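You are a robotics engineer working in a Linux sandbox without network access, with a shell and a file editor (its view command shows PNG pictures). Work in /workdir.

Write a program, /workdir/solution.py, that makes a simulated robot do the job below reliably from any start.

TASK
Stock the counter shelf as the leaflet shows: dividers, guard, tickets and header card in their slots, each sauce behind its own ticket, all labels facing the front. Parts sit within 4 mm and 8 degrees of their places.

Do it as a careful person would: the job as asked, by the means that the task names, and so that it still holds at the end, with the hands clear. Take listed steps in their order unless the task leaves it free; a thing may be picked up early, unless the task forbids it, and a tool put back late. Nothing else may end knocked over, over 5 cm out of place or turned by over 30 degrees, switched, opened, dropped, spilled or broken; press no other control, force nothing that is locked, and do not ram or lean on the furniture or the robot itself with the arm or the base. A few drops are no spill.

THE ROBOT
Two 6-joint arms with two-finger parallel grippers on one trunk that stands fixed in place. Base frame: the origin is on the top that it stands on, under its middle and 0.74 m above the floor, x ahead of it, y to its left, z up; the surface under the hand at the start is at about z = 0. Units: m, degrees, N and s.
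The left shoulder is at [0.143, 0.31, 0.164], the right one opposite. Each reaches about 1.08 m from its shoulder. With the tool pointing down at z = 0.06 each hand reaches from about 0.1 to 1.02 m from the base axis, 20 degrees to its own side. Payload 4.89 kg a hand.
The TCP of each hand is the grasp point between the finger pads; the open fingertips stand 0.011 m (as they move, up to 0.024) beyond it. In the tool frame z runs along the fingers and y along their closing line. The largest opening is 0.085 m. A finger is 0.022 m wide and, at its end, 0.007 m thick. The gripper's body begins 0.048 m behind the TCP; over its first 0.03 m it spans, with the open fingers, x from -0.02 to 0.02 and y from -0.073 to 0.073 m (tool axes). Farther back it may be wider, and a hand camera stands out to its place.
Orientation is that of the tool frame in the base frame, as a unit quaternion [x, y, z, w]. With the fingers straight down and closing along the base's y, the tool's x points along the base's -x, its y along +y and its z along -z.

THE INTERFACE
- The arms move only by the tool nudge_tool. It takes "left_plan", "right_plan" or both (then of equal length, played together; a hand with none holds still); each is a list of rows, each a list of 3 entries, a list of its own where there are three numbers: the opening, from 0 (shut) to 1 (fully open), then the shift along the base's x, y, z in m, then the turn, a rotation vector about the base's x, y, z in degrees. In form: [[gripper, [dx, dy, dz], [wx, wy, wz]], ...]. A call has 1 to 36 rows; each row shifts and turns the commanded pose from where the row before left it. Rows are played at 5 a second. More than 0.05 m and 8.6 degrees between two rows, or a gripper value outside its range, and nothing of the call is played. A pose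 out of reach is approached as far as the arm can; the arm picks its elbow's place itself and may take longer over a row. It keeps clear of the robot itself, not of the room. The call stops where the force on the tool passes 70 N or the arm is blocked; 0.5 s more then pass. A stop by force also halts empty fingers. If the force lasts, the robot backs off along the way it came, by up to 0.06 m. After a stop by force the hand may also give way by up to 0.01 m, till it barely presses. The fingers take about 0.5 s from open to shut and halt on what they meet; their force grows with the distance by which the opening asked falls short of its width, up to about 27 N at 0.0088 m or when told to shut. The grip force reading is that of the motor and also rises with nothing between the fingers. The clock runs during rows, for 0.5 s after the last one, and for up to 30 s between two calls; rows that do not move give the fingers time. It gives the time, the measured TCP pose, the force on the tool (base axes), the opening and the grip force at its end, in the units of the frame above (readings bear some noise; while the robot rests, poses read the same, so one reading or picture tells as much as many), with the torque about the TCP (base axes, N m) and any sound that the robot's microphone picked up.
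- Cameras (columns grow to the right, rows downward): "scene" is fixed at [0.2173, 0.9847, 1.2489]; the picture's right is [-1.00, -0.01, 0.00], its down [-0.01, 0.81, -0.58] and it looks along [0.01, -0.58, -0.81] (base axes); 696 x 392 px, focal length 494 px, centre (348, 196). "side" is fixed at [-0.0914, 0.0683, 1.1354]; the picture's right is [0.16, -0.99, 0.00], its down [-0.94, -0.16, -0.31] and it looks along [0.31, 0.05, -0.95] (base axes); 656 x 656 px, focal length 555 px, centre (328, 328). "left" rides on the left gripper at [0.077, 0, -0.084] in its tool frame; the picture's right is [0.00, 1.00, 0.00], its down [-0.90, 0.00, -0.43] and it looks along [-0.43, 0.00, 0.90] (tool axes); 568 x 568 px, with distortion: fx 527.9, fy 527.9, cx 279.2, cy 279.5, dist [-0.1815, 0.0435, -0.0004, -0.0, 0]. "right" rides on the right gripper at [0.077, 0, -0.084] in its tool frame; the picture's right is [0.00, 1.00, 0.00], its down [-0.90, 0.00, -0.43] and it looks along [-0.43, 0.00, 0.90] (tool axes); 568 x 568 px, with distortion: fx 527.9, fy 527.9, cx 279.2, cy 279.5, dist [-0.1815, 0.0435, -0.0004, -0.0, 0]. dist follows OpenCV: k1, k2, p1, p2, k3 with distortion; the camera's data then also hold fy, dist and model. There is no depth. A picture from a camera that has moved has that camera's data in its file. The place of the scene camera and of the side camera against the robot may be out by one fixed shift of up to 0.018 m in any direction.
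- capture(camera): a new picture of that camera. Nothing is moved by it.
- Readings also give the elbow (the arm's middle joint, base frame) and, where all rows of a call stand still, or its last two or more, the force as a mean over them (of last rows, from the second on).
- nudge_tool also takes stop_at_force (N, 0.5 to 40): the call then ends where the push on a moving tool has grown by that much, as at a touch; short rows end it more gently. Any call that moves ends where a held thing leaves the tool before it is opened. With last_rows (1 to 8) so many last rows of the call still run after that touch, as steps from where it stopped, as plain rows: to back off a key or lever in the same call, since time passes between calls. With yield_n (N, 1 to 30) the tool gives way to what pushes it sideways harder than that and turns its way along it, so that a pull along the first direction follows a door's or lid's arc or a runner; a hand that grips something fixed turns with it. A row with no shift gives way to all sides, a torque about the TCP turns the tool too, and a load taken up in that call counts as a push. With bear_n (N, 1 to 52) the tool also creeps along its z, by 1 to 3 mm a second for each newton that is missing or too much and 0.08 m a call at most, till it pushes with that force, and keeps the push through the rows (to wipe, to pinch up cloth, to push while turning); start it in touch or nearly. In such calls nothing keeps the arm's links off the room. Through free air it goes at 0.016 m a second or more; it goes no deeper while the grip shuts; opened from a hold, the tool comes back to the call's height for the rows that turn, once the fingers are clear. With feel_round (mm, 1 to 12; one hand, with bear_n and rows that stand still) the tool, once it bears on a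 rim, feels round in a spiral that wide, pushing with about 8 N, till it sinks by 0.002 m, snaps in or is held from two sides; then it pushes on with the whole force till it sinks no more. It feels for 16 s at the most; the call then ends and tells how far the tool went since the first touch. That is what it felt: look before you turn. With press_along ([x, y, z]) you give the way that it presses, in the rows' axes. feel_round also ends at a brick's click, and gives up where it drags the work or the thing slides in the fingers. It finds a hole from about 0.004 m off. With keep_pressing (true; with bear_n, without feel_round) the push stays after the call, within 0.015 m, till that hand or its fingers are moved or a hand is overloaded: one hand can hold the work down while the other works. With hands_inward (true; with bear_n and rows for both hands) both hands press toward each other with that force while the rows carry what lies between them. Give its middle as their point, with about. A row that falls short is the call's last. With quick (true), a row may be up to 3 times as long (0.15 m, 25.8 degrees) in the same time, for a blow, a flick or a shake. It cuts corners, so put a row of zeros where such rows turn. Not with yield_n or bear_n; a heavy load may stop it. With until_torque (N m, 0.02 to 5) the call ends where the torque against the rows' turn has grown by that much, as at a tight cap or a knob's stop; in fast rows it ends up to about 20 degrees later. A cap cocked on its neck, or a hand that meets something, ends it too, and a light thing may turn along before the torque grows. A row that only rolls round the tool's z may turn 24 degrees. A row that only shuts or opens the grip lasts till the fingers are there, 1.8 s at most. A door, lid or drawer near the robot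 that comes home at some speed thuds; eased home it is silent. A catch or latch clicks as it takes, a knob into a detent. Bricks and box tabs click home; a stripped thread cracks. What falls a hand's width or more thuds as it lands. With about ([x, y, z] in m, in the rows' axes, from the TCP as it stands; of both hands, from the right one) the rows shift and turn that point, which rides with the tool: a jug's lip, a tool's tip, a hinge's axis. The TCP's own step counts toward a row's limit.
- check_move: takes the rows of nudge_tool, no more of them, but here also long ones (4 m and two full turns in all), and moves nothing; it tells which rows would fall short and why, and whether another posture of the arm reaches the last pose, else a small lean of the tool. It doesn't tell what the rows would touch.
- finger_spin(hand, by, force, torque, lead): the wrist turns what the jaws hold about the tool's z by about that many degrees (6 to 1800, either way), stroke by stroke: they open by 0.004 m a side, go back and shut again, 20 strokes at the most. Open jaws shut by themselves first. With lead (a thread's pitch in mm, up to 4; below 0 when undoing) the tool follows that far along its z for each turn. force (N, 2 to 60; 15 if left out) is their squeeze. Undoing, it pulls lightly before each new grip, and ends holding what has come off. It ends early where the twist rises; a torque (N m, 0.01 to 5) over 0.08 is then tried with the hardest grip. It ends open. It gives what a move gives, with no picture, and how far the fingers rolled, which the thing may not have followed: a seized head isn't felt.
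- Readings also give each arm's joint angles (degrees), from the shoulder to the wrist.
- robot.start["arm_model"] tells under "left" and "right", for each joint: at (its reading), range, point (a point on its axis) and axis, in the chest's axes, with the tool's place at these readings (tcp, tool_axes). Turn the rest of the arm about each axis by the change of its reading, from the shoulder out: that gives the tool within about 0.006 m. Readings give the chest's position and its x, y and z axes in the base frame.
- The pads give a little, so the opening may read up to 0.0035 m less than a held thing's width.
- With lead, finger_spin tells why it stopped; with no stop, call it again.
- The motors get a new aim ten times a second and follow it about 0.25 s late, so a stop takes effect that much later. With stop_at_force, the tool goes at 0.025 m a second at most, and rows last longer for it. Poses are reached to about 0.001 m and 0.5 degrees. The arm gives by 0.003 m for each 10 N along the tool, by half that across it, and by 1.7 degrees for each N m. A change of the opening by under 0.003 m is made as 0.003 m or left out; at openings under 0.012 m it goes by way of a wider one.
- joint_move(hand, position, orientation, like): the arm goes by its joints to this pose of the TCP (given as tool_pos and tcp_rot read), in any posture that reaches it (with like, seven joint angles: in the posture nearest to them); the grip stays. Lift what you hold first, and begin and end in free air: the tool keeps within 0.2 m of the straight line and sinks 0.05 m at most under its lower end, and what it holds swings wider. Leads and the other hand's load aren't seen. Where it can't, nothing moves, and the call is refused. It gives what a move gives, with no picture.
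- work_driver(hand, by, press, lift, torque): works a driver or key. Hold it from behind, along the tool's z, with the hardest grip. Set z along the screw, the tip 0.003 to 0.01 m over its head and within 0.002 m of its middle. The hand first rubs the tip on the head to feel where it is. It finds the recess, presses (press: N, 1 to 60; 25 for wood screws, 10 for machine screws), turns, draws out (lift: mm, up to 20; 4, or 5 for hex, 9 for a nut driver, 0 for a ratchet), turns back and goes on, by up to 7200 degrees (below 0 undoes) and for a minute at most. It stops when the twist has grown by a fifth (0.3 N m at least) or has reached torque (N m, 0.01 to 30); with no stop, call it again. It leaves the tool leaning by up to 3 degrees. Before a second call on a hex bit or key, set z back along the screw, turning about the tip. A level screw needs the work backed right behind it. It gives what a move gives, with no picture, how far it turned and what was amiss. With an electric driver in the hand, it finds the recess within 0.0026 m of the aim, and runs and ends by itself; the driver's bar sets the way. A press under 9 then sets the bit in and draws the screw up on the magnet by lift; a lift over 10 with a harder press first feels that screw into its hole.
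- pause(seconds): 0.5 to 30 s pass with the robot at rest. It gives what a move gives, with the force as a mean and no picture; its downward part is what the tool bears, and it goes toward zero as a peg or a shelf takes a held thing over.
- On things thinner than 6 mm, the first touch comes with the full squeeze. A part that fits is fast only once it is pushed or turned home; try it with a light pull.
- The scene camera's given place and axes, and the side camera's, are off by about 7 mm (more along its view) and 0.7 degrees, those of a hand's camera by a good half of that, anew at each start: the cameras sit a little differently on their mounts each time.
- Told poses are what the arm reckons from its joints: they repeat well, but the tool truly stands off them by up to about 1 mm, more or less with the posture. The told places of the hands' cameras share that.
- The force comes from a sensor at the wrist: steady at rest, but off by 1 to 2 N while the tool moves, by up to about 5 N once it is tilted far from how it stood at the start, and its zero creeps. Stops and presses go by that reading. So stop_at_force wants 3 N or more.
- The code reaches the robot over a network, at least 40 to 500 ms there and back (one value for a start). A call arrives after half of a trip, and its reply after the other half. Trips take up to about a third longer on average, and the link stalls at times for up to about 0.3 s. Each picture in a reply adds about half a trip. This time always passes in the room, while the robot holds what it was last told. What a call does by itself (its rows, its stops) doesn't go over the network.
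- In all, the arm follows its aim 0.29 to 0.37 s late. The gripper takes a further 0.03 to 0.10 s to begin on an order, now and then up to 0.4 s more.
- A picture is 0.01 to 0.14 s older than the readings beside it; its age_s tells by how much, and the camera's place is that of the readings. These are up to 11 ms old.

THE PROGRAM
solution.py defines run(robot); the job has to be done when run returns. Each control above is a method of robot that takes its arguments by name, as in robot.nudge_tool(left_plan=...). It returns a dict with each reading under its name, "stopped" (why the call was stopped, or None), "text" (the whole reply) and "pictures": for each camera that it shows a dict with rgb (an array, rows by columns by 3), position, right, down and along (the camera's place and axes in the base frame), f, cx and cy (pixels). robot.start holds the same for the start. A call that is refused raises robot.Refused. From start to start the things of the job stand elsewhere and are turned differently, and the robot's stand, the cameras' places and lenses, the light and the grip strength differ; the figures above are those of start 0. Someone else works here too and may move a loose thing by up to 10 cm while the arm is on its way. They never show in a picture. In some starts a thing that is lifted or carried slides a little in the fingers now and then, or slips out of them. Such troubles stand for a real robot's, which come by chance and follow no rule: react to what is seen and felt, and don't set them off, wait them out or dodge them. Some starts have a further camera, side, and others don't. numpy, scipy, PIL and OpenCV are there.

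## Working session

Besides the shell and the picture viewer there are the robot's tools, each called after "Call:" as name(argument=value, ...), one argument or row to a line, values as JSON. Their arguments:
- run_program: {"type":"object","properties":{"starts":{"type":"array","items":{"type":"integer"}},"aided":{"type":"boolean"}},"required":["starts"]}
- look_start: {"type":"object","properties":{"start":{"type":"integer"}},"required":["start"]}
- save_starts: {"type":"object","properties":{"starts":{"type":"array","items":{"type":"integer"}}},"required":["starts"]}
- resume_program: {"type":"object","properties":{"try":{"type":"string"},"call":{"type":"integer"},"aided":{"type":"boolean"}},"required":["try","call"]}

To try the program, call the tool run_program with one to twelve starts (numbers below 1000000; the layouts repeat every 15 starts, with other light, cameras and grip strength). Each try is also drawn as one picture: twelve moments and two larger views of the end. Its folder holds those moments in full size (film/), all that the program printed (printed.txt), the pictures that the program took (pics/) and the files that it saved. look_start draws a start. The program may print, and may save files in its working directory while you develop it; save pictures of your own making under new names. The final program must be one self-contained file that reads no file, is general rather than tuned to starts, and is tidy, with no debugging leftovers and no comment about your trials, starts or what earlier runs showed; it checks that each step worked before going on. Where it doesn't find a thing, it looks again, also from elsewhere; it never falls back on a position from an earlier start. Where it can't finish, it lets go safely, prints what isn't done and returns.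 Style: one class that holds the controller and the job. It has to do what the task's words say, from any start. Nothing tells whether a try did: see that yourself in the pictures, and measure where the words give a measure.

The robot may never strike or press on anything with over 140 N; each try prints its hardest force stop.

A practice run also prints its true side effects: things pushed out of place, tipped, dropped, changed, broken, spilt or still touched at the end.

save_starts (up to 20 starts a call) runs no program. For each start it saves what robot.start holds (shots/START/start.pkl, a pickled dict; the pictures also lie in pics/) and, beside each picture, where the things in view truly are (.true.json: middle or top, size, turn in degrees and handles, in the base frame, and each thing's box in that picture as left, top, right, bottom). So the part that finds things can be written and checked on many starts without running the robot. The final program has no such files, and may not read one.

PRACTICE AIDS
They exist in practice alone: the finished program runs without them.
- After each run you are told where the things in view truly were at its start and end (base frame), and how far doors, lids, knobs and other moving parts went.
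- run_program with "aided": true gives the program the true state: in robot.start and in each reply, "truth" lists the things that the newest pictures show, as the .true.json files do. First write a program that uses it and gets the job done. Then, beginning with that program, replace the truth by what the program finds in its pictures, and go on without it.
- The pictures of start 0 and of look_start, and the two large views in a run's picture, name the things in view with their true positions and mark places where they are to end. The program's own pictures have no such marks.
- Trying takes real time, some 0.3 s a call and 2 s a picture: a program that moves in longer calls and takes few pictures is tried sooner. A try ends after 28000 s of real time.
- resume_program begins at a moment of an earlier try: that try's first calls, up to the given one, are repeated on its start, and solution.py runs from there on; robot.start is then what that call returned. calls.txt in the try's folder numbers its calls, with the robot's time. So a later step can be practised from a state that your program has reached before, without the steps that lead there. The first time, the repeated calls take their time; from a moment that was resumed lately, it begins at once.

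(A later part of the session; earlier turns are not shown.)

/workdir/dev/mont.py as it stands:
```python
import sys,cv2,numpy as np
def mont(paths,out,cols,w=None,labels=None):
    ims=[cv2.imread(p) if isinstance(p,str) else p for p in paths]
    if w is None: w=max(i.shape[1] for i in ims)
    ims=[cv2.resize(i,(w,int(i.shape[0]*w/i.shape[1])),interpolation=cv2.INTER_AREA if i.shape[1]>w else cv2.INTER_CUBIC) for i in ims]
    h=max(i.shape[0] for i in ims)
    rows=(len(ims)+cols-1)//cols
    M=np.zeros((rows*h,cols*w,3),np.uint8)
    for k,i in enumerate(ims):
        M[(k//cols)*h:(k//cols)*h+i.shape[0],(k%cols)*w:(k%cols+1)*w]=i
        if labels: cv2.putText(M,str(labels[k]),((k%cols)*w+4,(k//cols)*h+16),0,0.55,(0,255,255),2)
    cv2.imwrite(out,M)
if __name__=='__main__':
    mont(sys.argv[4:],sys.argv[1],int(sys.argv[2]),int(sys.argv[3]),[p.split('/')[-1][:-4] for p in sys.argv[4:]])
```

View /workdir/dev/m_scene.png

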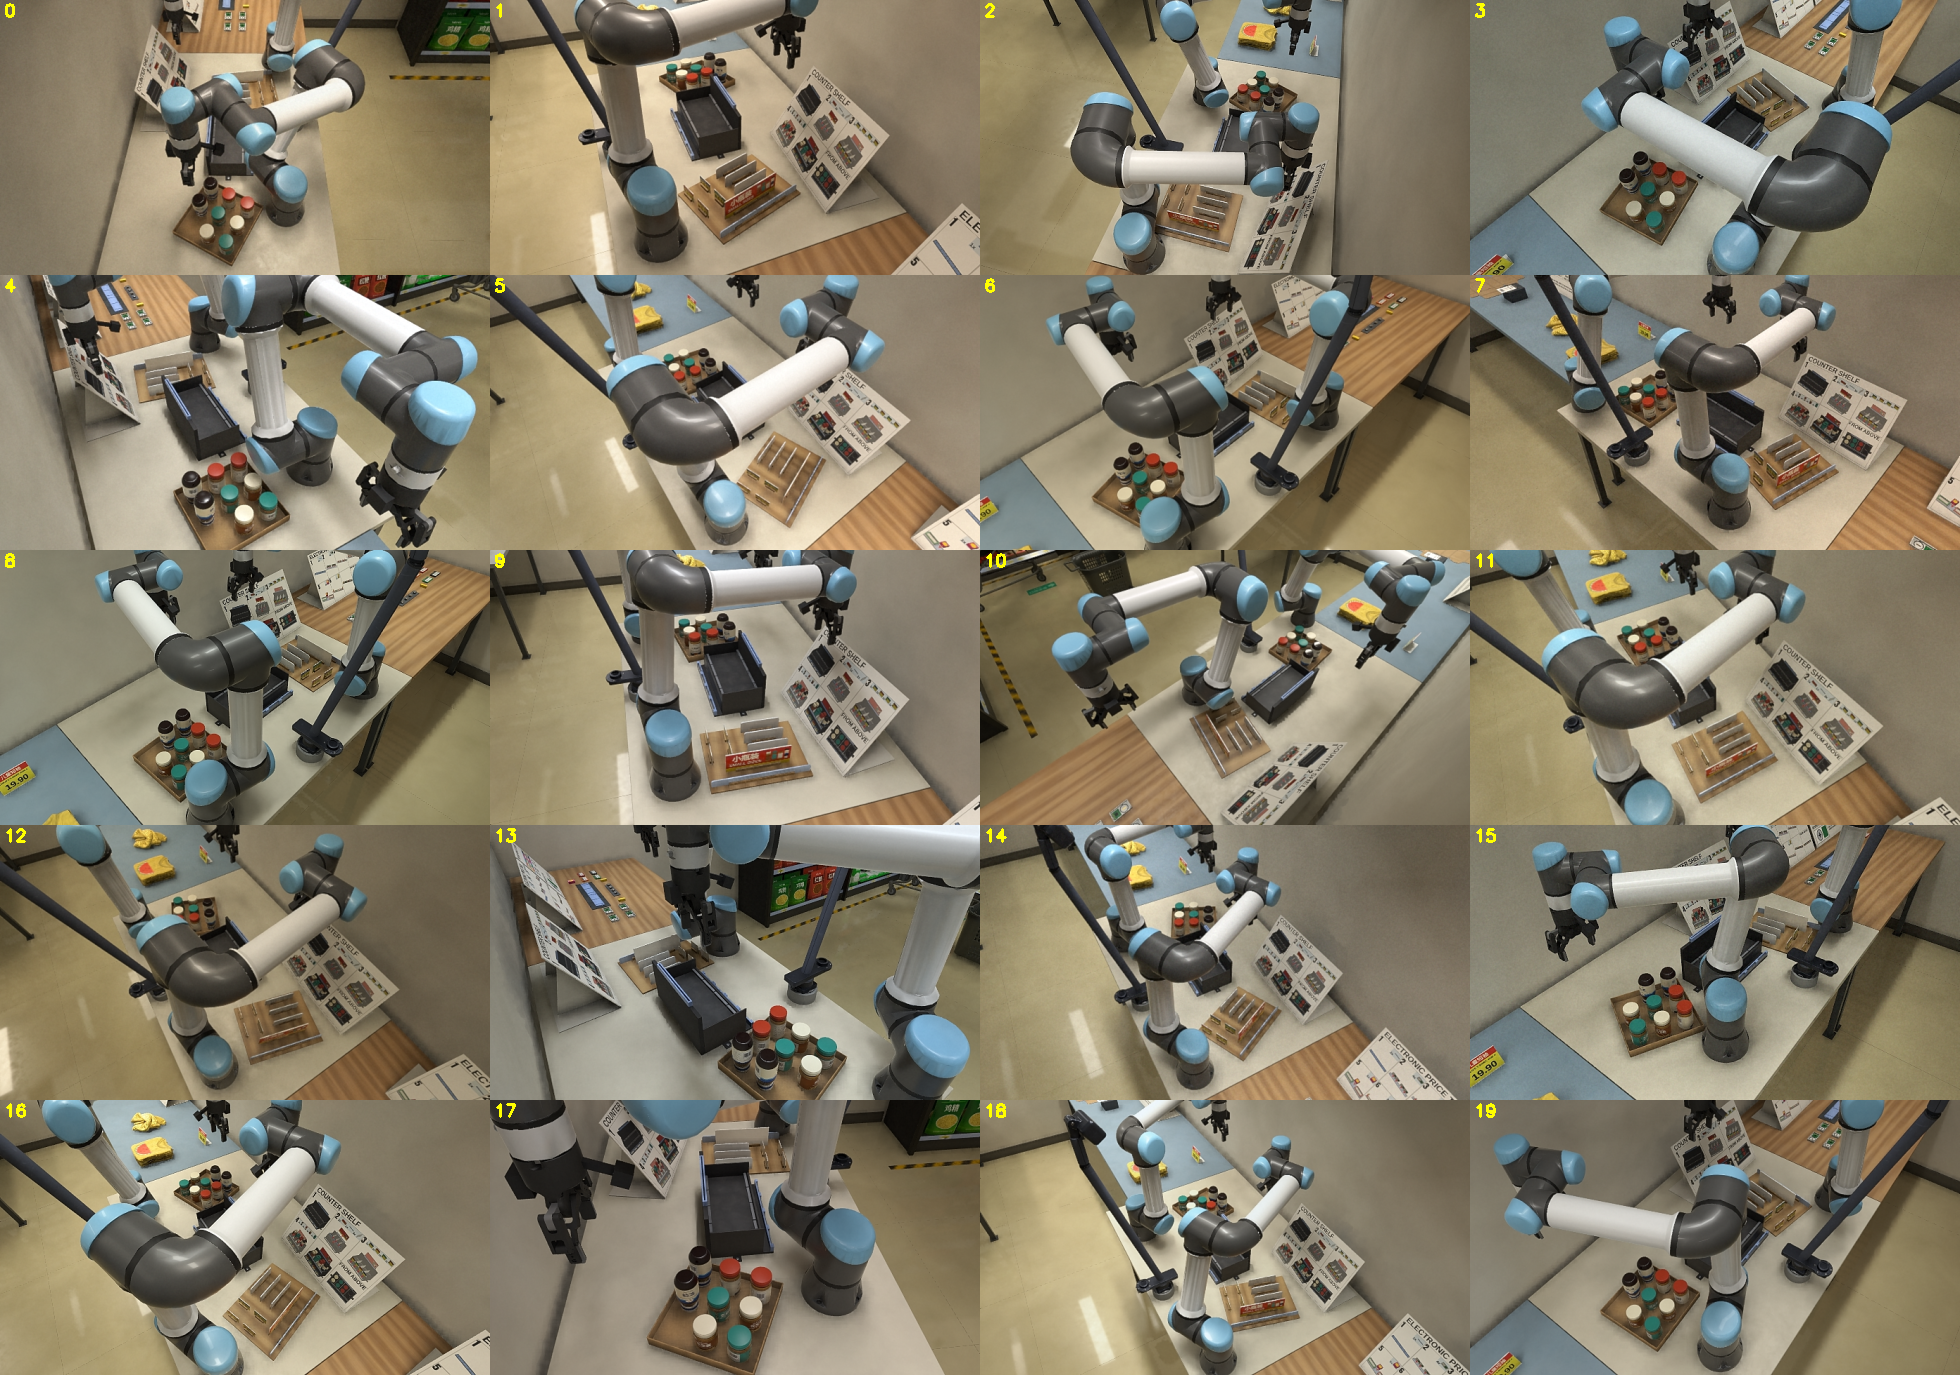

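View /workdir/dev/m_side.png

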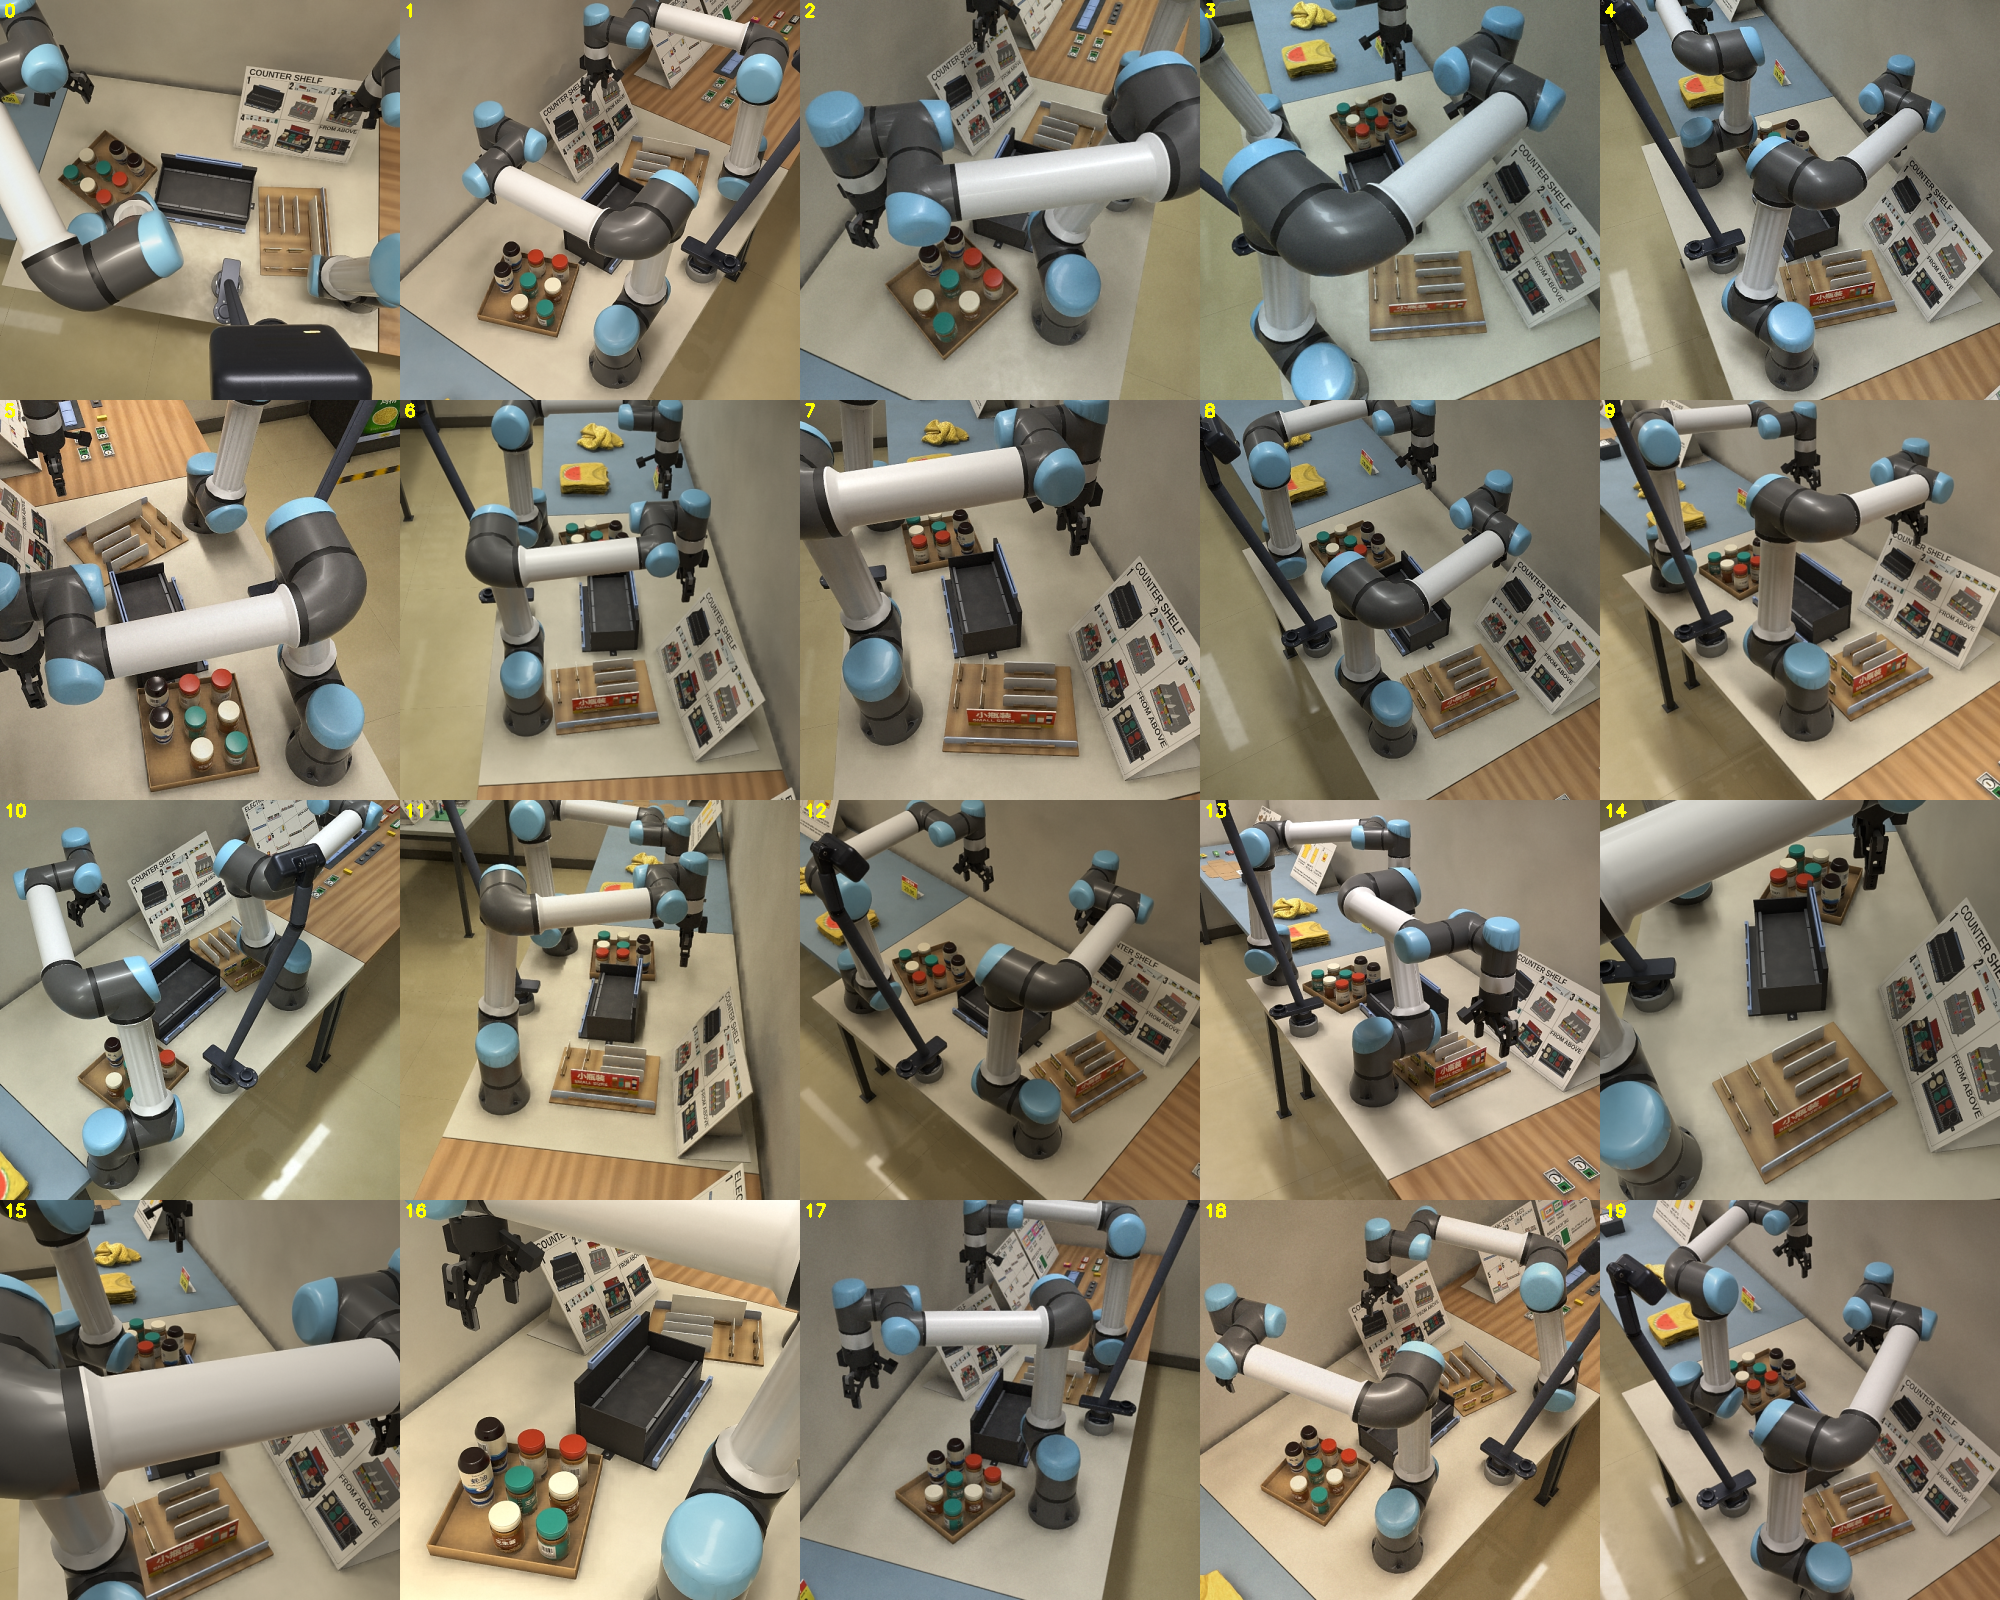

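```bash
cd /workdir; python3 - <<'E'
import json,pickle,numpy as np
for i in range(15):
    T={}
    L=[]
    for c in ['side','scene','left','right']:
        t=json.load(open(f'/workdir/shots/{i}/pics/000_{c}.true.json'))
        for x in t['things']:
            k=(x['name'],tuple(x['centre']))
            T[k]=x
    g=[x for x in T.values() if x['name']=='front guard'][0]
    a=np.radians(g['yaw']);R=np.array([[np.cos(a),np.sin(a)],[-np.sin(a),np.cos(a)]])
    print(i,'guard',g['centre'],g['yaw'],len(T))
    print('   ',[(x['name'][:6],*np.round(1000*R@(np.array(x['centre'][:2])-g['centre'][:2])).astype(int).tolist(),int(x['yaw']-g['yaw'])) for x in T.values() if 'small' not in x['name']])
    print('   ',[(x['name'][6:10],*x['centre'][:2],int(x['yaw'])) for x in T.values() if 'small' in x['name']])
E
```

```text
0 guard [0.236, -0.302, 0.022] 8.0 16
    [('shelf ', 46, 196, 0), ('shelf ', 46, 147, 0), ('shelf ', 45, 99, 0), ('front ', 0, 0, 0), ('header', 0, 45, 0), ('peanut', -135, 106, -90), ('sesame', -73, 105, -90), ('hot po', -135, 184, -90), ('oyster', -72, 184, -90)]
    [('sesa', 0.28, 0.579, -68), ('pean', 0.243, 0.51, -153), ('hot ', 0.207, 0.441, -43), ('pean', 0.349, 0.543, 162), ('sesa', 0.312, 0.474, -138), ('hot ', 0.276, 0.405, -103), ('oyst', 0.382, 0.437, -173)]
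1 guard [0.359, -0.436, 0.022] 17.0 16
    [('shelf ', 43, 196, 0), ('shelf ', 43, 148, 0), ('shelf ', 44, 99, 0), ('front ', 0, 0, 0), ('header', -1, 45, 0), ('peanut', -136, 104, -90), ('sesame', -75, 104, -90), ('hot po', -137, 182, -90), ('oyster', -75, 183, -90)]
    [('sesa', 0.304, 0.421, -20), ('pean', 0.331, 0.348, -105), ('hot ', 0.358, 0.274, 5), ('pean', 0.378, 0.448, -150), ('sesa', 0.404, 0.374, -90), ('hot ', 0.431, 0.301, -55), ('oyst', 0.478, 0.401, -125)]
2 guard [0.204, -0.319, 0.022] -1.0 16
    [('shelf ', 45, 195, 0), ('shelf ', 44, 147, 0), ('shelf ', 44, 99, 0), ('front ', 0, 0, 0), ('header', -1, 45, 0), ('peanut', -136, 105, -90), ('sesame', -74, 105, -90), ('hot po', -135, 183, -90), ('oyster', -73, 183, -90)]
    [('sesa', 0.312, 0.565, -66), ('pean', 0.278, 0.495, -151), ('hot ', 0.244, 0.425, -41), ('pean', 0.382, 0.531, 164), ('sesa', 0.348, 0.461, -136), ('hot ', 0.314, 0.391, -101), ('oyst', 0.418, 0.427, -171)]
3 guard [0.32, -0.364, 0.022] -16.0 16
    [('shelf ', 46, 194, 0), ('shelf ', 46, 146, 0), ('shelf ', 46, 98, 0), ('front ', 0, 0, 0), ('header', 1, 45, 0), ('peanut', -134, 105, -90), ('sesame', -72, 105, -90), ('hot po', -134, 183, -90), ('oyster', -71, 183, -90)]
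    [('sesa', 0.325, 0.477, -29), ('pean', 0.34, 0.401, -114), ('hot ', 0.356, 0.324, -4), ('pean', 0.402, 0.493, -159), ('sesa', 0.417, 0.416, -99), ('hot ', 0.432, 0.339, -64), ('oyst', 0.494, 0.431, -134)]
4 guard [0.266, -0.34, 0.022] -10.0 16
    [('shelf ', 46, 195, 0), ('shelf ', 46, 147, 0), ('shelf ', 46, 98, 0), ('front ', 0, 0, 0), ('header', 0, 45, 0), ('peanut', -134, 105, -90), ('sesame', -72, 105, -90), ('hot po', -134, 184, -90), ('oyster', -72, 183, -90)]
    [('sesa', 0.27, 0.505, -36), ('pean', 0.274, 0.427, -121), ('hot ', 0.279, 0.35, -11), ('pean', 0.347, 0.51, -166), ('sesa', 0.352, 0.432, -106), ('hot ', 0.357, 0.354, -71), ('oyst', 0.43, 0.437, -141)]
5 guard [0.363, -0.489, 0.022] 20.0 16
    [('shelf ', 44, 195, 0), ('shelf ', 45, 147, 0), ('shelf ', 44, 99, 0), ('front ', 0, 0, 0), ('header', 0, 45, 0), ('peanut', -136, 104, -90), ('sesame', -74, 105, -90), ('hot po', -136, 182, -90), ('oyster', -74, 182, -90)]
    [('sesa', 0.246, 0.365, -47), ('pean', 0.237, 0.287, -132), ('hot ', 0.227, 0.21, -22), ('pean', 0.324, 0.355, -177), ('sesa', 0.314, 0.278, -117), ('hot ', 0.305, 0.201, -82), ('oyst', 0.392, 0.268, -152)]
6 guard [0.298, -0.465, 0.022] 4.0 16
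    [('shelf ', 44, 195, 0), ('shelf ', 44, 147, 0), ('shelf ', 45, 99, 0), ('front ', 0, 0, 0), ('header', 0, 45, 0), ('peanut', -135, 104, -90), ('sesame', -74, 104, -90), ('hot po', -136, 182, -90), ('oyster', -73, 183, -90)]
    [('sesa', 0.212, 0.39, -25), ('pean', 0.232, 0.315, -110), ('hot ', 0.252, 0.239, 0), ('pean', 0.288, 0.41, -155), ('sesa', 0.307, 0.334, -95), ('hot ', 0.327, 0.259, -60), ('oyst', 0.383, 0.354, -130)]
7 guard [0.324, -0.556, 0.022] -14.0 16
    [('shelf ', 46, 195, 0), ('shelf ', 46, 146, 0), ('shelf ', 45, 99, 0), ('front ', 0, 0, 0), ('header', 0, 45, 0), ('peanut', -135, 106, -90), ('sesame', -73, 106, -90), ('hot po', -134, 184, -90), ('oyster', -72, 184, -90)]
    [('sesa', 0.169, 0.293, -36), ('pean', 0.175, 0.215, -121), ('hot ', 0.181, 0.137, -11), ('pean', 0.247, 0.299, -166), ('sesa', 0.253, 0.221, -106), ('hot ', 0.259, 0.143, -71), ('oyst', 0.331, 0.227, -141)]
8 guard [0.321, -0.486, 0.022] -4.0 16
    [('shelf ', 43, 196, 0), ('shelf ', 44, 147, 0), ('shelf ', 44, 99, 0), ('front ', 0, 0, 0), ('header', -1, 45, 0), ('peanut', -137, 104, -90), ('sesame', -75, 105, -90), ('hot po', -137, 182, -90), ('oyster', -75, 182, -90)]
    [('sesa', 0.218, 0.408, -37), ('pean', 0.222, 0.33, -122), ('hot ', 0.226, 0.253, -12), ('pean', 0.296, 0.412, -167), ('sesa', 0.3, 0.334, -107), ('hot ', 0.304, 0.256, -72), ('oyst', 0.378, 0.338, -142)]
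9 guard [0.306, -0.486, 0.022] -3.0 16
    [('shelf ', 46, 195, 0), ('shelf ', 46, 147, 0), ('shelf ', 46, 99, 0), ('front ', 0, 0, 0), ('header', 1, 44, 0), ('peanut', -135, 105, -90), ('sesame', -73, 105, -90), ('hot po', -134, 183, -90), ('oyster', -72, 183, -90)]
    [('sesa', 0.223, 0.37, -33), ('pean', 0.233, 0.292, -118), ('hot ', 0.243, 0.215, -8), ('pean', 0.301, 0.379, -163), ('sesa', 0.311, 0.302, -103), ('hot ', 0.32, 0.225, -68), ('oyst', 0.388, 0.312, -138)]
10 guard [0.306, -0.554, 0.022] -13.0 16
    [('shelf ', 44, 195, 0), ('shelf ', 44, 148, 0), ('shelf ', 45, 100, 0), ('front ', 0, 0, 0), ('header', 0, 45, 0), ('peanut', -136, 104, -90), ('sesame', -73, 104, -90), ('hot po', -136, 182, -90), ('oyster', -74, 182, -90)]
    [('sesa', 0.145, 0.254, -37), ('pean', 0.148, 0.176, -122), ('hot ', 0.152, 0.098, -12), ('pean', 0.222, 0.258, -167), ('sesa', 0.226, 0.18, -107), ('hot ', 0.23, 0.102, -72), ('oyst', 0.304, 0.183, -142)]
11 guard [0.349, -0.411, 0.022] 0.0 16
    [('shelf ', 47, 195, 0), ('shelf ', 46, 147, 0), ('shelf ', 46, 99, 0), ('front ', 0, 0, 0), ('header', 0, 45, 0), ('peanut', -134, 106, -90), ('sesame', -72, 105, -90), ('hot po', -134, 184, -90), ('oyster', -72, 183, -90)]
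    [('sesa', 0.244, 0.413, -35), ('pean', 0.251, 0.335, -120), ('hot ', 0.258, 0.257, -10), ('pean', 0.322, 0.42, -165), ('sesa', 0.329, 0.342, -105), ('hot ', 0.336, 0.264, -70), ('oyst', 0.407, 0.349, -140)]
12 guard [0.323, -0.495, 0.022] -15.0 16
    [('shelf ', 44, 195, 0), ('shelf ', 45, 147, 0), ('shelf ', 45, 99, 0), ('front ', 0, 0, 0), ('header', 0, 45, 0), ('peanut', -135, 103, -90), ('sesame', -74, 105, -90), ('hot po', -136, 182, -90), ('oyster', -74, 182, -90)]
    [('sesa', 0.278, 0.428, -61), ('pean', 0.25, 0.355, -146), ('hot ', 0.222, 0.282, -36), ('pean', 0.35, 0.4, 169), ('sesa', 0.323, 0.327, -131), ('hot ', 0.295, 0.254, -96), ('oyst', 0.396, 0.3, -166)]
13 guard [0.321, -0.547, 0.022] 4.0 16
    [('shelf ', 46, 195, 0), ('shelf ', 45, 147, 0), ('shelf ', 45, 99, 0), ('front ', 0, 0, 0), ('header', 0, 45, 0), ('peanut', -135, 106, -90), ('sesame', -73, 105, -90), ('hot po', -135, 184, -90), ('oyster', -72, 183, -90)]
    [('sesa', 0.157, 0.237, -27), ('pean', 0.174, 0.161, -112), ('hot ', 0.192, 0.085, -2), ('pean', 0.233, 0.255, -157), ('sesa', 0.25, 0.179, -97), ('hot ', 0.268, 0.103, -62), ('oyst', 0.326, 0.197, -132)]
14 guard [0.383, -0.389, 0.022] 25.0 16
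    [('shelf ', 44, 194, 0), ('shelf ', 44, 147, 0), ('shelf ', 45, 98, 0), ('front ', 0, 0, 0), ('header', 0, 44, 0), ('peanut', -136, 104, -90), ('sesame', -74, 105, -90), ('hot po', -136, 182, -90), ('oyster', -74, 182, -90)]
    [('sesa', 0.402, 0.477, -65), ('pean', 0.369, 0.406, -150), ('hot ', 0.336, 0.335, -40), ('pean', 0.473, 0.444, 165), ('sesa', 0.44, 0.373, -135), ('hot ', 0.407, 0.302, -100), ('oyst', 0.511, 0.341, -170)]
```

```bash
cd /workdir; cat > dev/base.py <<'E'
import numpy as np, cv2, pickle, time
from scipy.spatial.transform import Rotation as Rot
DOWN = np.diag([-1.0, 1.0, -1.0])
CAM_AT = np.array([0.077, 0, -0.084])
def rz(a): return Rot.from_euler('z', a, degrees=True).as_matrix()
def ry(a): return Rot.from_euler('y', a, degrees=True).as_matrix()
def rx(a): return Rot.from_euler('x', a, degrees=True).as_matrix()
class B:
    def __init__(s, robot):
        s.r = robot; s.last = robot.start; s.grip = {'left': 1.0, 'right': 1.0}; s.n = 0; s.log = []
    def pose(s, h):
        return np.array(s.last[h + '_tool_pos']), Rot.from_quat(s.last[h + '_tcp_rot']).as_matrix()
    def go(s, h, p, R=None, g=None, step=0.04, **kw):
        p0, R0 = s.pose(h)
        if R is None: R = R0
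        if g is not None: s.grip[h] = g
        d = np.array(p) - p0; w = Rot.from_matrix(R @ R0.T).as_rotvec(degrees=True)
        n = int(max(1, np.ceil(np.linalg.norm(d) / step), np.ceil(np.linalg.norm(w) / 8)))
        rows = [[s.grip[h], (d / n).tolist(), (w / n).tolist()]] * n
        while rows:
            s.last = s.r.nudge_tool(**{h + '_plan': rows[:36]}, **kw); rows = rows[36:]
            if s.last['stopped']: print('STOPPED', s.last['stopped']); break
        p1, R1 = s.pose(h)
        print(h, 'go', np.round(p, 4), 'err', np.round(1000 * (p1 - p), 1), np.round(Rot.from_matrix(R1 @ R.T).as_rotvec(degrees=True), 2), 'F', s.last[h + '_contact_force'], 'q', s.last[h + '_joint angles'], 't', s.last['t'], list(s.last.get('pictures', {})))
        return s.last
    def cam(s, h, c, yaw, tilt, **kw):
        R = rz(yaw) @ ry(-tilt) @ DOWN
        return s.go(h, np.array(c) - R @ CAM_AT, R, **kw)
    def snap(s, h, name):
        r = s.r.capture(camera=h)
        pic = r['pictures'][h]
        cv2.imwrite(name + '.png', pic['rgb'][..., ::-1])
        pickle.dump({'pic': pic, 'pos': s.last[h + '_tool_pos'], 'rot': s.last[h + '_tcp_rot'], 'truth': r.get('truth')}, open(name + '.pkl', 'wb'))
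        return r
E
cat dev/base.py > solution.py; cat >> solution.py <<'E'
def run(robot):
    b = B(robot)
    r = b.go('right', [0.35, -0.25, 0.32], DOWN)
    print(r['text']); print(r.keys())
    r = b.snap('right', 'a0'); print(r['text']); print(r.keys())
    b.cam('right', [0.27, -0.22, 0.36], 0, 25); b.snap('right', 'a1')
    b.cam('right', [0.36, -0.10, 0.32], 0, 25); b.snap('right', 'a2')
    b.cam('right', [0.36, -0.2, 0.32], 0, 25); b.snap('right', 'a3')
    b.cam('right', [0.36, -0.3, 0.32], 0, 25); b.snap('right', 'a4')
    b.cam('right', [0.33, -0.10, 0.24], 0, 25); b.snap('right', 'a5')
    b.cam('right', [0.33, -0.2, 0.24], 0, 25); b.snap('right', 'a6')
    b.cam('right', [0.3, -0.2, 0.40], 0, -15); b.snap('right', 'a7')
    b.cam('right', [0.2, -0.15, 0.40], 0, -15); b.snap('right', 'a8')
    b.cam('right', [0.15, 0.1, 0.40], 0, 0); b.snap('right', 'a9')
    b.cam('right', [0.15, 0.1, 0.28], 0, 0); b.snap('right', 'a10')
    b.cam('right', [0.26, 0.1, 0.28], 0, -20); b.snap('right', 'a11')
    b.cam('right', [0.15, 0.03, 0.22], 0, 0); b.snap('right', 'a12')
    b.cam('right', [0.15, 0.0, 0.3], 0, 0)
    b.go('right', [0.35, -0.25, 0.32], DOWN)
    b.cam('left', [0.25, 0.47, 0.40], 0, -15); b.snap('left', 'a13')
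E
```

```text
(no output)
```

Call:
run_program(
  starts=[0],
  aided=true,
)

```text
start 0: the program ran to its end; ended at 28 s after 30 calls; force stops 0; side effects: none; picture: runs/003_start0/film.png
truly, at the start (base frame, m): shelf divider middle [0.254, -0.102, 0.032], turned 8.0 degrees; shelf divider middle [0.261, -0.15, 0.032], turned 8.0 degrees; shelf divider middle [0.267, -0.198, 0.032], turned 8.0 degrees; front guard middle [0.236, -0.302, 0.022], turned 8.0 degrees; header card middle [0.23, -0.257, 0.046], turned 8.0 degrees; peanut butter price ticket middle [0.088, -0.216, 0.028], turned -82.0 degrees; sesame paste price ticket middle [0.149, -0.208, 0.028], turned -82.0 degrees; hot pot dip price ticket middle [0.077, -0.139, 0.028], turned -82.0 degrees; oyster sauce price ticket middle [0.139, -0.13, 0.028], turned -82.0 degrees; small sesame paste jar middle [0.28, 0.579, 0.044], turned -68.0 degrees; small peanut butter jar middle [0.243, 0.51, 0.044], turned -153.0 degrees; small hot pot dip jar middle [0.207, 0.441, 0.052], turned -43.0 degrees; small peanut butter jar middle [0.349, 0.543, 0.044], turned 162.0 degrees; small sesame paste jar middle [0.312, 0.474, 0.044], turned -138.0 degrees; small hot pot dip jar middle [0.276, 0.405, 0.052], turned -103.0 degrees; small oyster sauce bottle middle [0.382, 0.437, 0.063], turned -173.0 degrees
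truly, at the end (base frame, m): shelf divider middle [0.254, -0.102, 0.032], turned 8.0 degrees; shelf divider middle [0.261, -0.15, 0.032], turned 8.0 degrees; shelf divider middle [0.267, -0.198, 0.032], turned 8.0 degrees; front guard middle [0.236, -0.302, 0.022], turned 8.0 degrees; header card middle [0.23, -0.257, 0.046], turned 8.0 degrees; peanut butter price ticket middle [0.088, -0.216, 0.028], turned -82.0 degrees; sesame paste price ticket middle [0.149, -0.208, 0.028], turned -82.0 degrees; hot pot dip price ticket middle [0.077, -0.139, 0.028], turned -82.0 degrees; oyster sauce price ticket middle [0.139, -0.13, 0.028], turned -82.0 degrees; small sesame paste jar middle [0.28, 0.579, 0.044], turned -68.0 degrees; small peanut butter jar middle [0.243, 0.51, 0.044], turned -153.0 degrees; small hot pot dip jar middle [0.207, 0.441, 0.052], turned -43.0 degrees; small peanut butter jar middle [0.349, 0.543, 0.044], turned 162.0 degrees; small sesame paste jar middle [0.312, 0.474, 0.044], turned -138.0 degrees; small hot pot dip jar middle [0.276, 0.405, 0.052], turned -103.0 degrees; small oyster sauce bottle middle [0.382, 0.437, 0.063], turned -173.0 degrees
t_tcp_rot', 'right_contact_force', 'right_torque', 'right_opening', 'right_grip_force', 'right_joint angles', 'right_elbow', "right joints allow a turn about the tool's z of", 'chest position', 'chest axes', 'truth', 'pictures'])
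taken
dict_keys(['stopped', 'text', 'taken', 'truth', 'pictures'])
right go [ 0.3753 -0.22    0.3164] err [ 0.8 -0.3  0.4] [ 0.14  0.18 -0.09] F [-0.2, 0.4, 0.7] q [15.7, -31.5, 0.0, 126.0, 118.5, 96.5, 14.5] t 3.3 []
right go [ 0.4653 -0.1     0.2764] err [ 0.1 -0.1  0.6] [ 0.14  0.04 -0.09] F [-0.1, 0.5, 0.7] q [28.8, -5.9, 0.0, 114.9, 131.2, 101.7, 26.6] t 5.7 []
right go [ 0.4653 -0.2     0.2764] err [-0.4  0.2 -1.3] [-0.25 -0.07  0.06] F [-0.3, 0.7, 0.4] q [15.2, -15.6, 0.0, 123.4, 132.0, 96.6, 13.7] t 7.9 []
right go [ 0.4653 -0.3     0.2764] err [ 0.3 -0.4 -0. ] [ 0.06 -0.07  0.25] F [-0.3, 0.9, 0.0] q [-2.9, -24.1, 0.0, 128.7, 129.7, 88.6, -2.8] t 9.2 []
right go [ 0.4353 -0.1     0.1964] err [-0.9  0.2 -0. ] [ 0.02  0.04 -0.11] F [0.1, -0.2, 0.5] q [31.1, -3.5, 0.0, 125.8, 144.1, 102.6, 28.7] t 11.4 []
right go [ 0.4353 -0.2     0.1964] err [ 0.8 -0.5  0.1] [ 0.22 -0.07  0.05] F [-0.2, 0.3, 0.4] q [16.1, -14.2, 0.0, 135.1, 145.2, 96.5, 14.7] t 12.7 []
right go [ 0.3526 -0.2     0.2989] err [-0.3  0.1  1. ] [-0.33 -0.3   0.16] F [1.1, 0.4, 0.6] q [13.4, -12.6, 0.0, 105.5, 78.5, 87.0, 12.9] t 14.7 []
right go [ 0.2526 -0.15    0.2989] err [ 0.1  0.  -1. ] [0.01 0.4  0.11] F [0.1, 0.6, 0.3] q [25.4, -19.4, 0.0, 110.7, 77.4, 83.5, 24.4] t 16.1 []
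right go [0.227 0.1   0.316] err [0.1 0.6 0.6] [0.23 0.11 0.23] F [-0.4, 0.2, -0.1] q [57.9, 5.2, 0.0, 89.0, 94.3, 89.8, 57.8] t 18.2 []
right go [0.227 0.1   0.196] err [0.2 0.  0.2] [-0.23  0.23 -0.34] F [-0.4, 0.0, 0.4] q [58.0, 9.0, 0.0, 102.7, 111.4, 90.0, 58.3] t 19.8 []
right go [0.3036 0.1    0.1747] err [-0.3 -0.8 -0.2] [ 0.07 -0.19 -0.25] F [0.4, -0.1, 0.5] q [45.3, 18.4, 0.0, 92.6, 96.9, 76.0, 43.7] t 21.2 []
right go [0.227 0.03  0.136] err [0.7 0.2 0.3] [-0.11 -0.11  0.23] F [0.0, 0.4, 0.1] q [53.4, 4.1, 0.0, 118.2, 122.3, 90.1, 53.2] t 22.5 []
right go [0.227 0.    0.216] err [-0.5 -0.6 -0.1] [0.11 0.   0.23] F [0.0, 0.4, 0.2] q [51.0, -5.4, 0.0, 114.6, 109.4, 89.9, 50.8] t 23.9 []
right go [ 0.35 -0.25  0.32] err [-0.3  0.8  0.5] [ 0.34  0.11 -0.23] F [-0.1, 0.4, -0.4] q [6.7, -25.6, 0.0, 113.4, 87.7, 89.6, 6.9] t 26.1 []
left go [0.3026 0.47   0.2989] err [-0.7 -0.5  0.3] [ 0.13 -0.18  0.1 ] F [0.7, -0.2, 0.2] q [-34.9, -29.9, 0.0, 116.7, 74.7, 98.6, -33.9] t 27.6 []
```

```bash
cd /workdir; ls runs/003_start0 runs/003_start0/*/; head -30 runs/003_start0/printed.txt; cat runs/003_start0/calls.txt | head
cd runs/003_start0; python3 -c "
import sys,cv2;sys.path.insert(0,'/workdir/dev')
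from mont import mont
mont([cv2.imread(f'a{i}.png')[::-1,::-1].copy() for i in range(1,7)],'/workdir/dev/m1.png',3,650)
mont([cv2.imread(f'a{i}.png')[::-1,::-1].copy() for i in range(8,14)],'/workdir/dev/m2.png',3,650)
"
```

```text
runs/003_start0:
a0.pkl
a0.png
a1.pkl
a1.png
a10.pkl
a10.png
a11.pkl
a11.png
a12.pkl
a12.png
a13.pkl
a13.png
a2.pkl
a2.png
a3.pkl
a3.png
a4.pkl
a4.png
a5.pkl
a5.png
a6.pkl
a6.png
a7.pkl
a7.png
a8.pkl
a8.png
a9.pkl
a9.png
calls.txt
film
film.png
pics
printed.txt
solution.py

runs/003_start0/film/:
00_0s.png
01_0s.png
02_6s.png
03_6s.png
04_11s.png
05_11s.png
06_18s.png
07_18s.png
08_24s.png
09_24s.png
10_28s.png
11_28s.png

runs/003_start0/pics/:
000_left.json
000_left.png
000_right.json
000_right.png
000_scene.json
000_scene.png
000_side.json
000_side.png
002_right.json
002_right.png
004_right.json
004_right.png
007_right.json
007_right.png
009_right.json
009_right.png
011_right.json
011_right.png
014_right.json
014_right.png
016_right.json
016_right.png
018_right.json
018_right.png
020_right.json
020_right.png
023_right.json
023_right.png
025_right.json
025_right.png
027_right.json
027_right.png
029_right.json
029_right.png
034_left.json
034_left.png
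right go [ 0.35 -0.25  0.32] err [-0.6  0.3  0.1] [-0.11 -0.23  0.  ] F [0.6, 0.4, 0.2] q [7.0, -25.7, 0.0, 113.5, 88.0, 90.1, 7.0] t 1.7 []
t: 1.7
left_tool_pos: [0.3663, 0.4834, 0.4071]
left_tcp_rot: [0.001, 1.0, 0.0, 0.0]
left_contact_force: [-0.1, -0.1, -0.2]
left_torque: [0.01, -0.01, 0.0]
left_opening: 0.0852
left_grip_force: 0.1
left_joint angles: [-37.1, -27.2, 0.0, 101.4, 74.1, 90.0, -37.1]
left_elbow: [-0.0909, 0.2969, 0.5421]
right_tool_pos: [0.3494, -0.2497, 0.3201]
right_tcp_rot: [0.0, 1.0, -0.001, 0.002]
right_contact_force: [0.6, 0.4, 0.2]
right_torque: [-0.07, 0.07, 0.01]
right_opening: 0.0852
right_grip_force: 0.2
right_joint angles: [7.0, -25.7, 0.0, 113.5, 88.0, 90.1, 7.0]
right_elbow: [-0.1241, -0.4361, 0.5471]
right joints allow a turn about the tool's z of: [160.0, -180.0]
chest position: [0.0001, -0.0, 0.164]
chest axes: [[1.0, -0.0001, 0.0], [0.0001, 1.0, 0.0], [0.0, 0.0, 1.0]]
dict_keys(['stopped', 'text', 't', 'left_tool_pos', 'left_tcp_rot', 'left_contact_force', 'left_torque', 'left_opening', 'left_grip_force', 'left_joint angles', 'left_elbow', 'right_tool_pos', 'right_tcp_rot', 'right_contact_force', 'right_torque', 'right_opening', 'right_grip_force', 'right_joint angles', 'right_elbow', "right joints allow a turn about the tool's z of", 'chest position', 'chest axes', 'truth', 'pictures'])
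taken
dict_keys(['stopped', 'text', 'taken', 'truth', 'pictures'])
right go [ 0.3753 -0.22    0.3164] err [ 0.8 -0.3  0.4] [ 0.14  0.18 -0.09] F [-0.2, 0.4, 0.7] q [15.7, -31.5, 0.0, 126.0, 118.5, 96.5, 14.5] t 3.3 []
right go [ 0.4653 -0.1     0.2764] err [ 0.1 -0.1  0.6] [ 0.14  0.04 -0.09] F [-0.1, 0.5, 0.7] q [28.8, -5.9, 0.0, 114.9, 131.2, 101.7, 26.6] t 5.7 []
right go [ 0.4653 -0.2     0.2764] err [-0.4  0.2 -1.3] [-0.25 -0.07  0.06] F [-0.3, 0.7, 0.4] q [15.2, -15.6, 0.0, 123.4, 132.0, 96.6, 13.7] t 7.9 []
right go [ 0.4653 -0.3     0.2764] err [ 0.3 -0.4 -0. ] [ 0.06 -0.07  0.25] F [-0.3, 0.9, 0.0] q [-2.9, -24.1, 0.0, 128.7, 129.7, 88.6, -2.8] t 9.2 []
right go [ 0.4353 -0.1     0.1964] err [-0.9  0.2 -0. ] [ 0.02  0.04 -0.11] F [0.1, -0.2, 0.5] q [31.1, -3.5, 0.0, 125.8, 144.1, 102.6, 28.7] t 11.4 []
right go [ 0.4353 -0.2     0.1964] err [ 0.8 -0.5  0.1] [ 0.22 -0.07  0.05] F [-0.2, 0.3, 0.4] q [16.1, -14.2, 0.0, 135.1, 145.2, 96.5, 14.7] t 12.7 []
1 1.7 s nudge_tool
2 1.8 s capture
3 3.3 s nudge_tool
4 3.3 s capture
5 5.7 s nudge_tool
6 5.7 s capture
7 7.9 s nudge_tool
8 7.9 s capture
9 9.2 s nudge_tool
10 9.3 s capture
```

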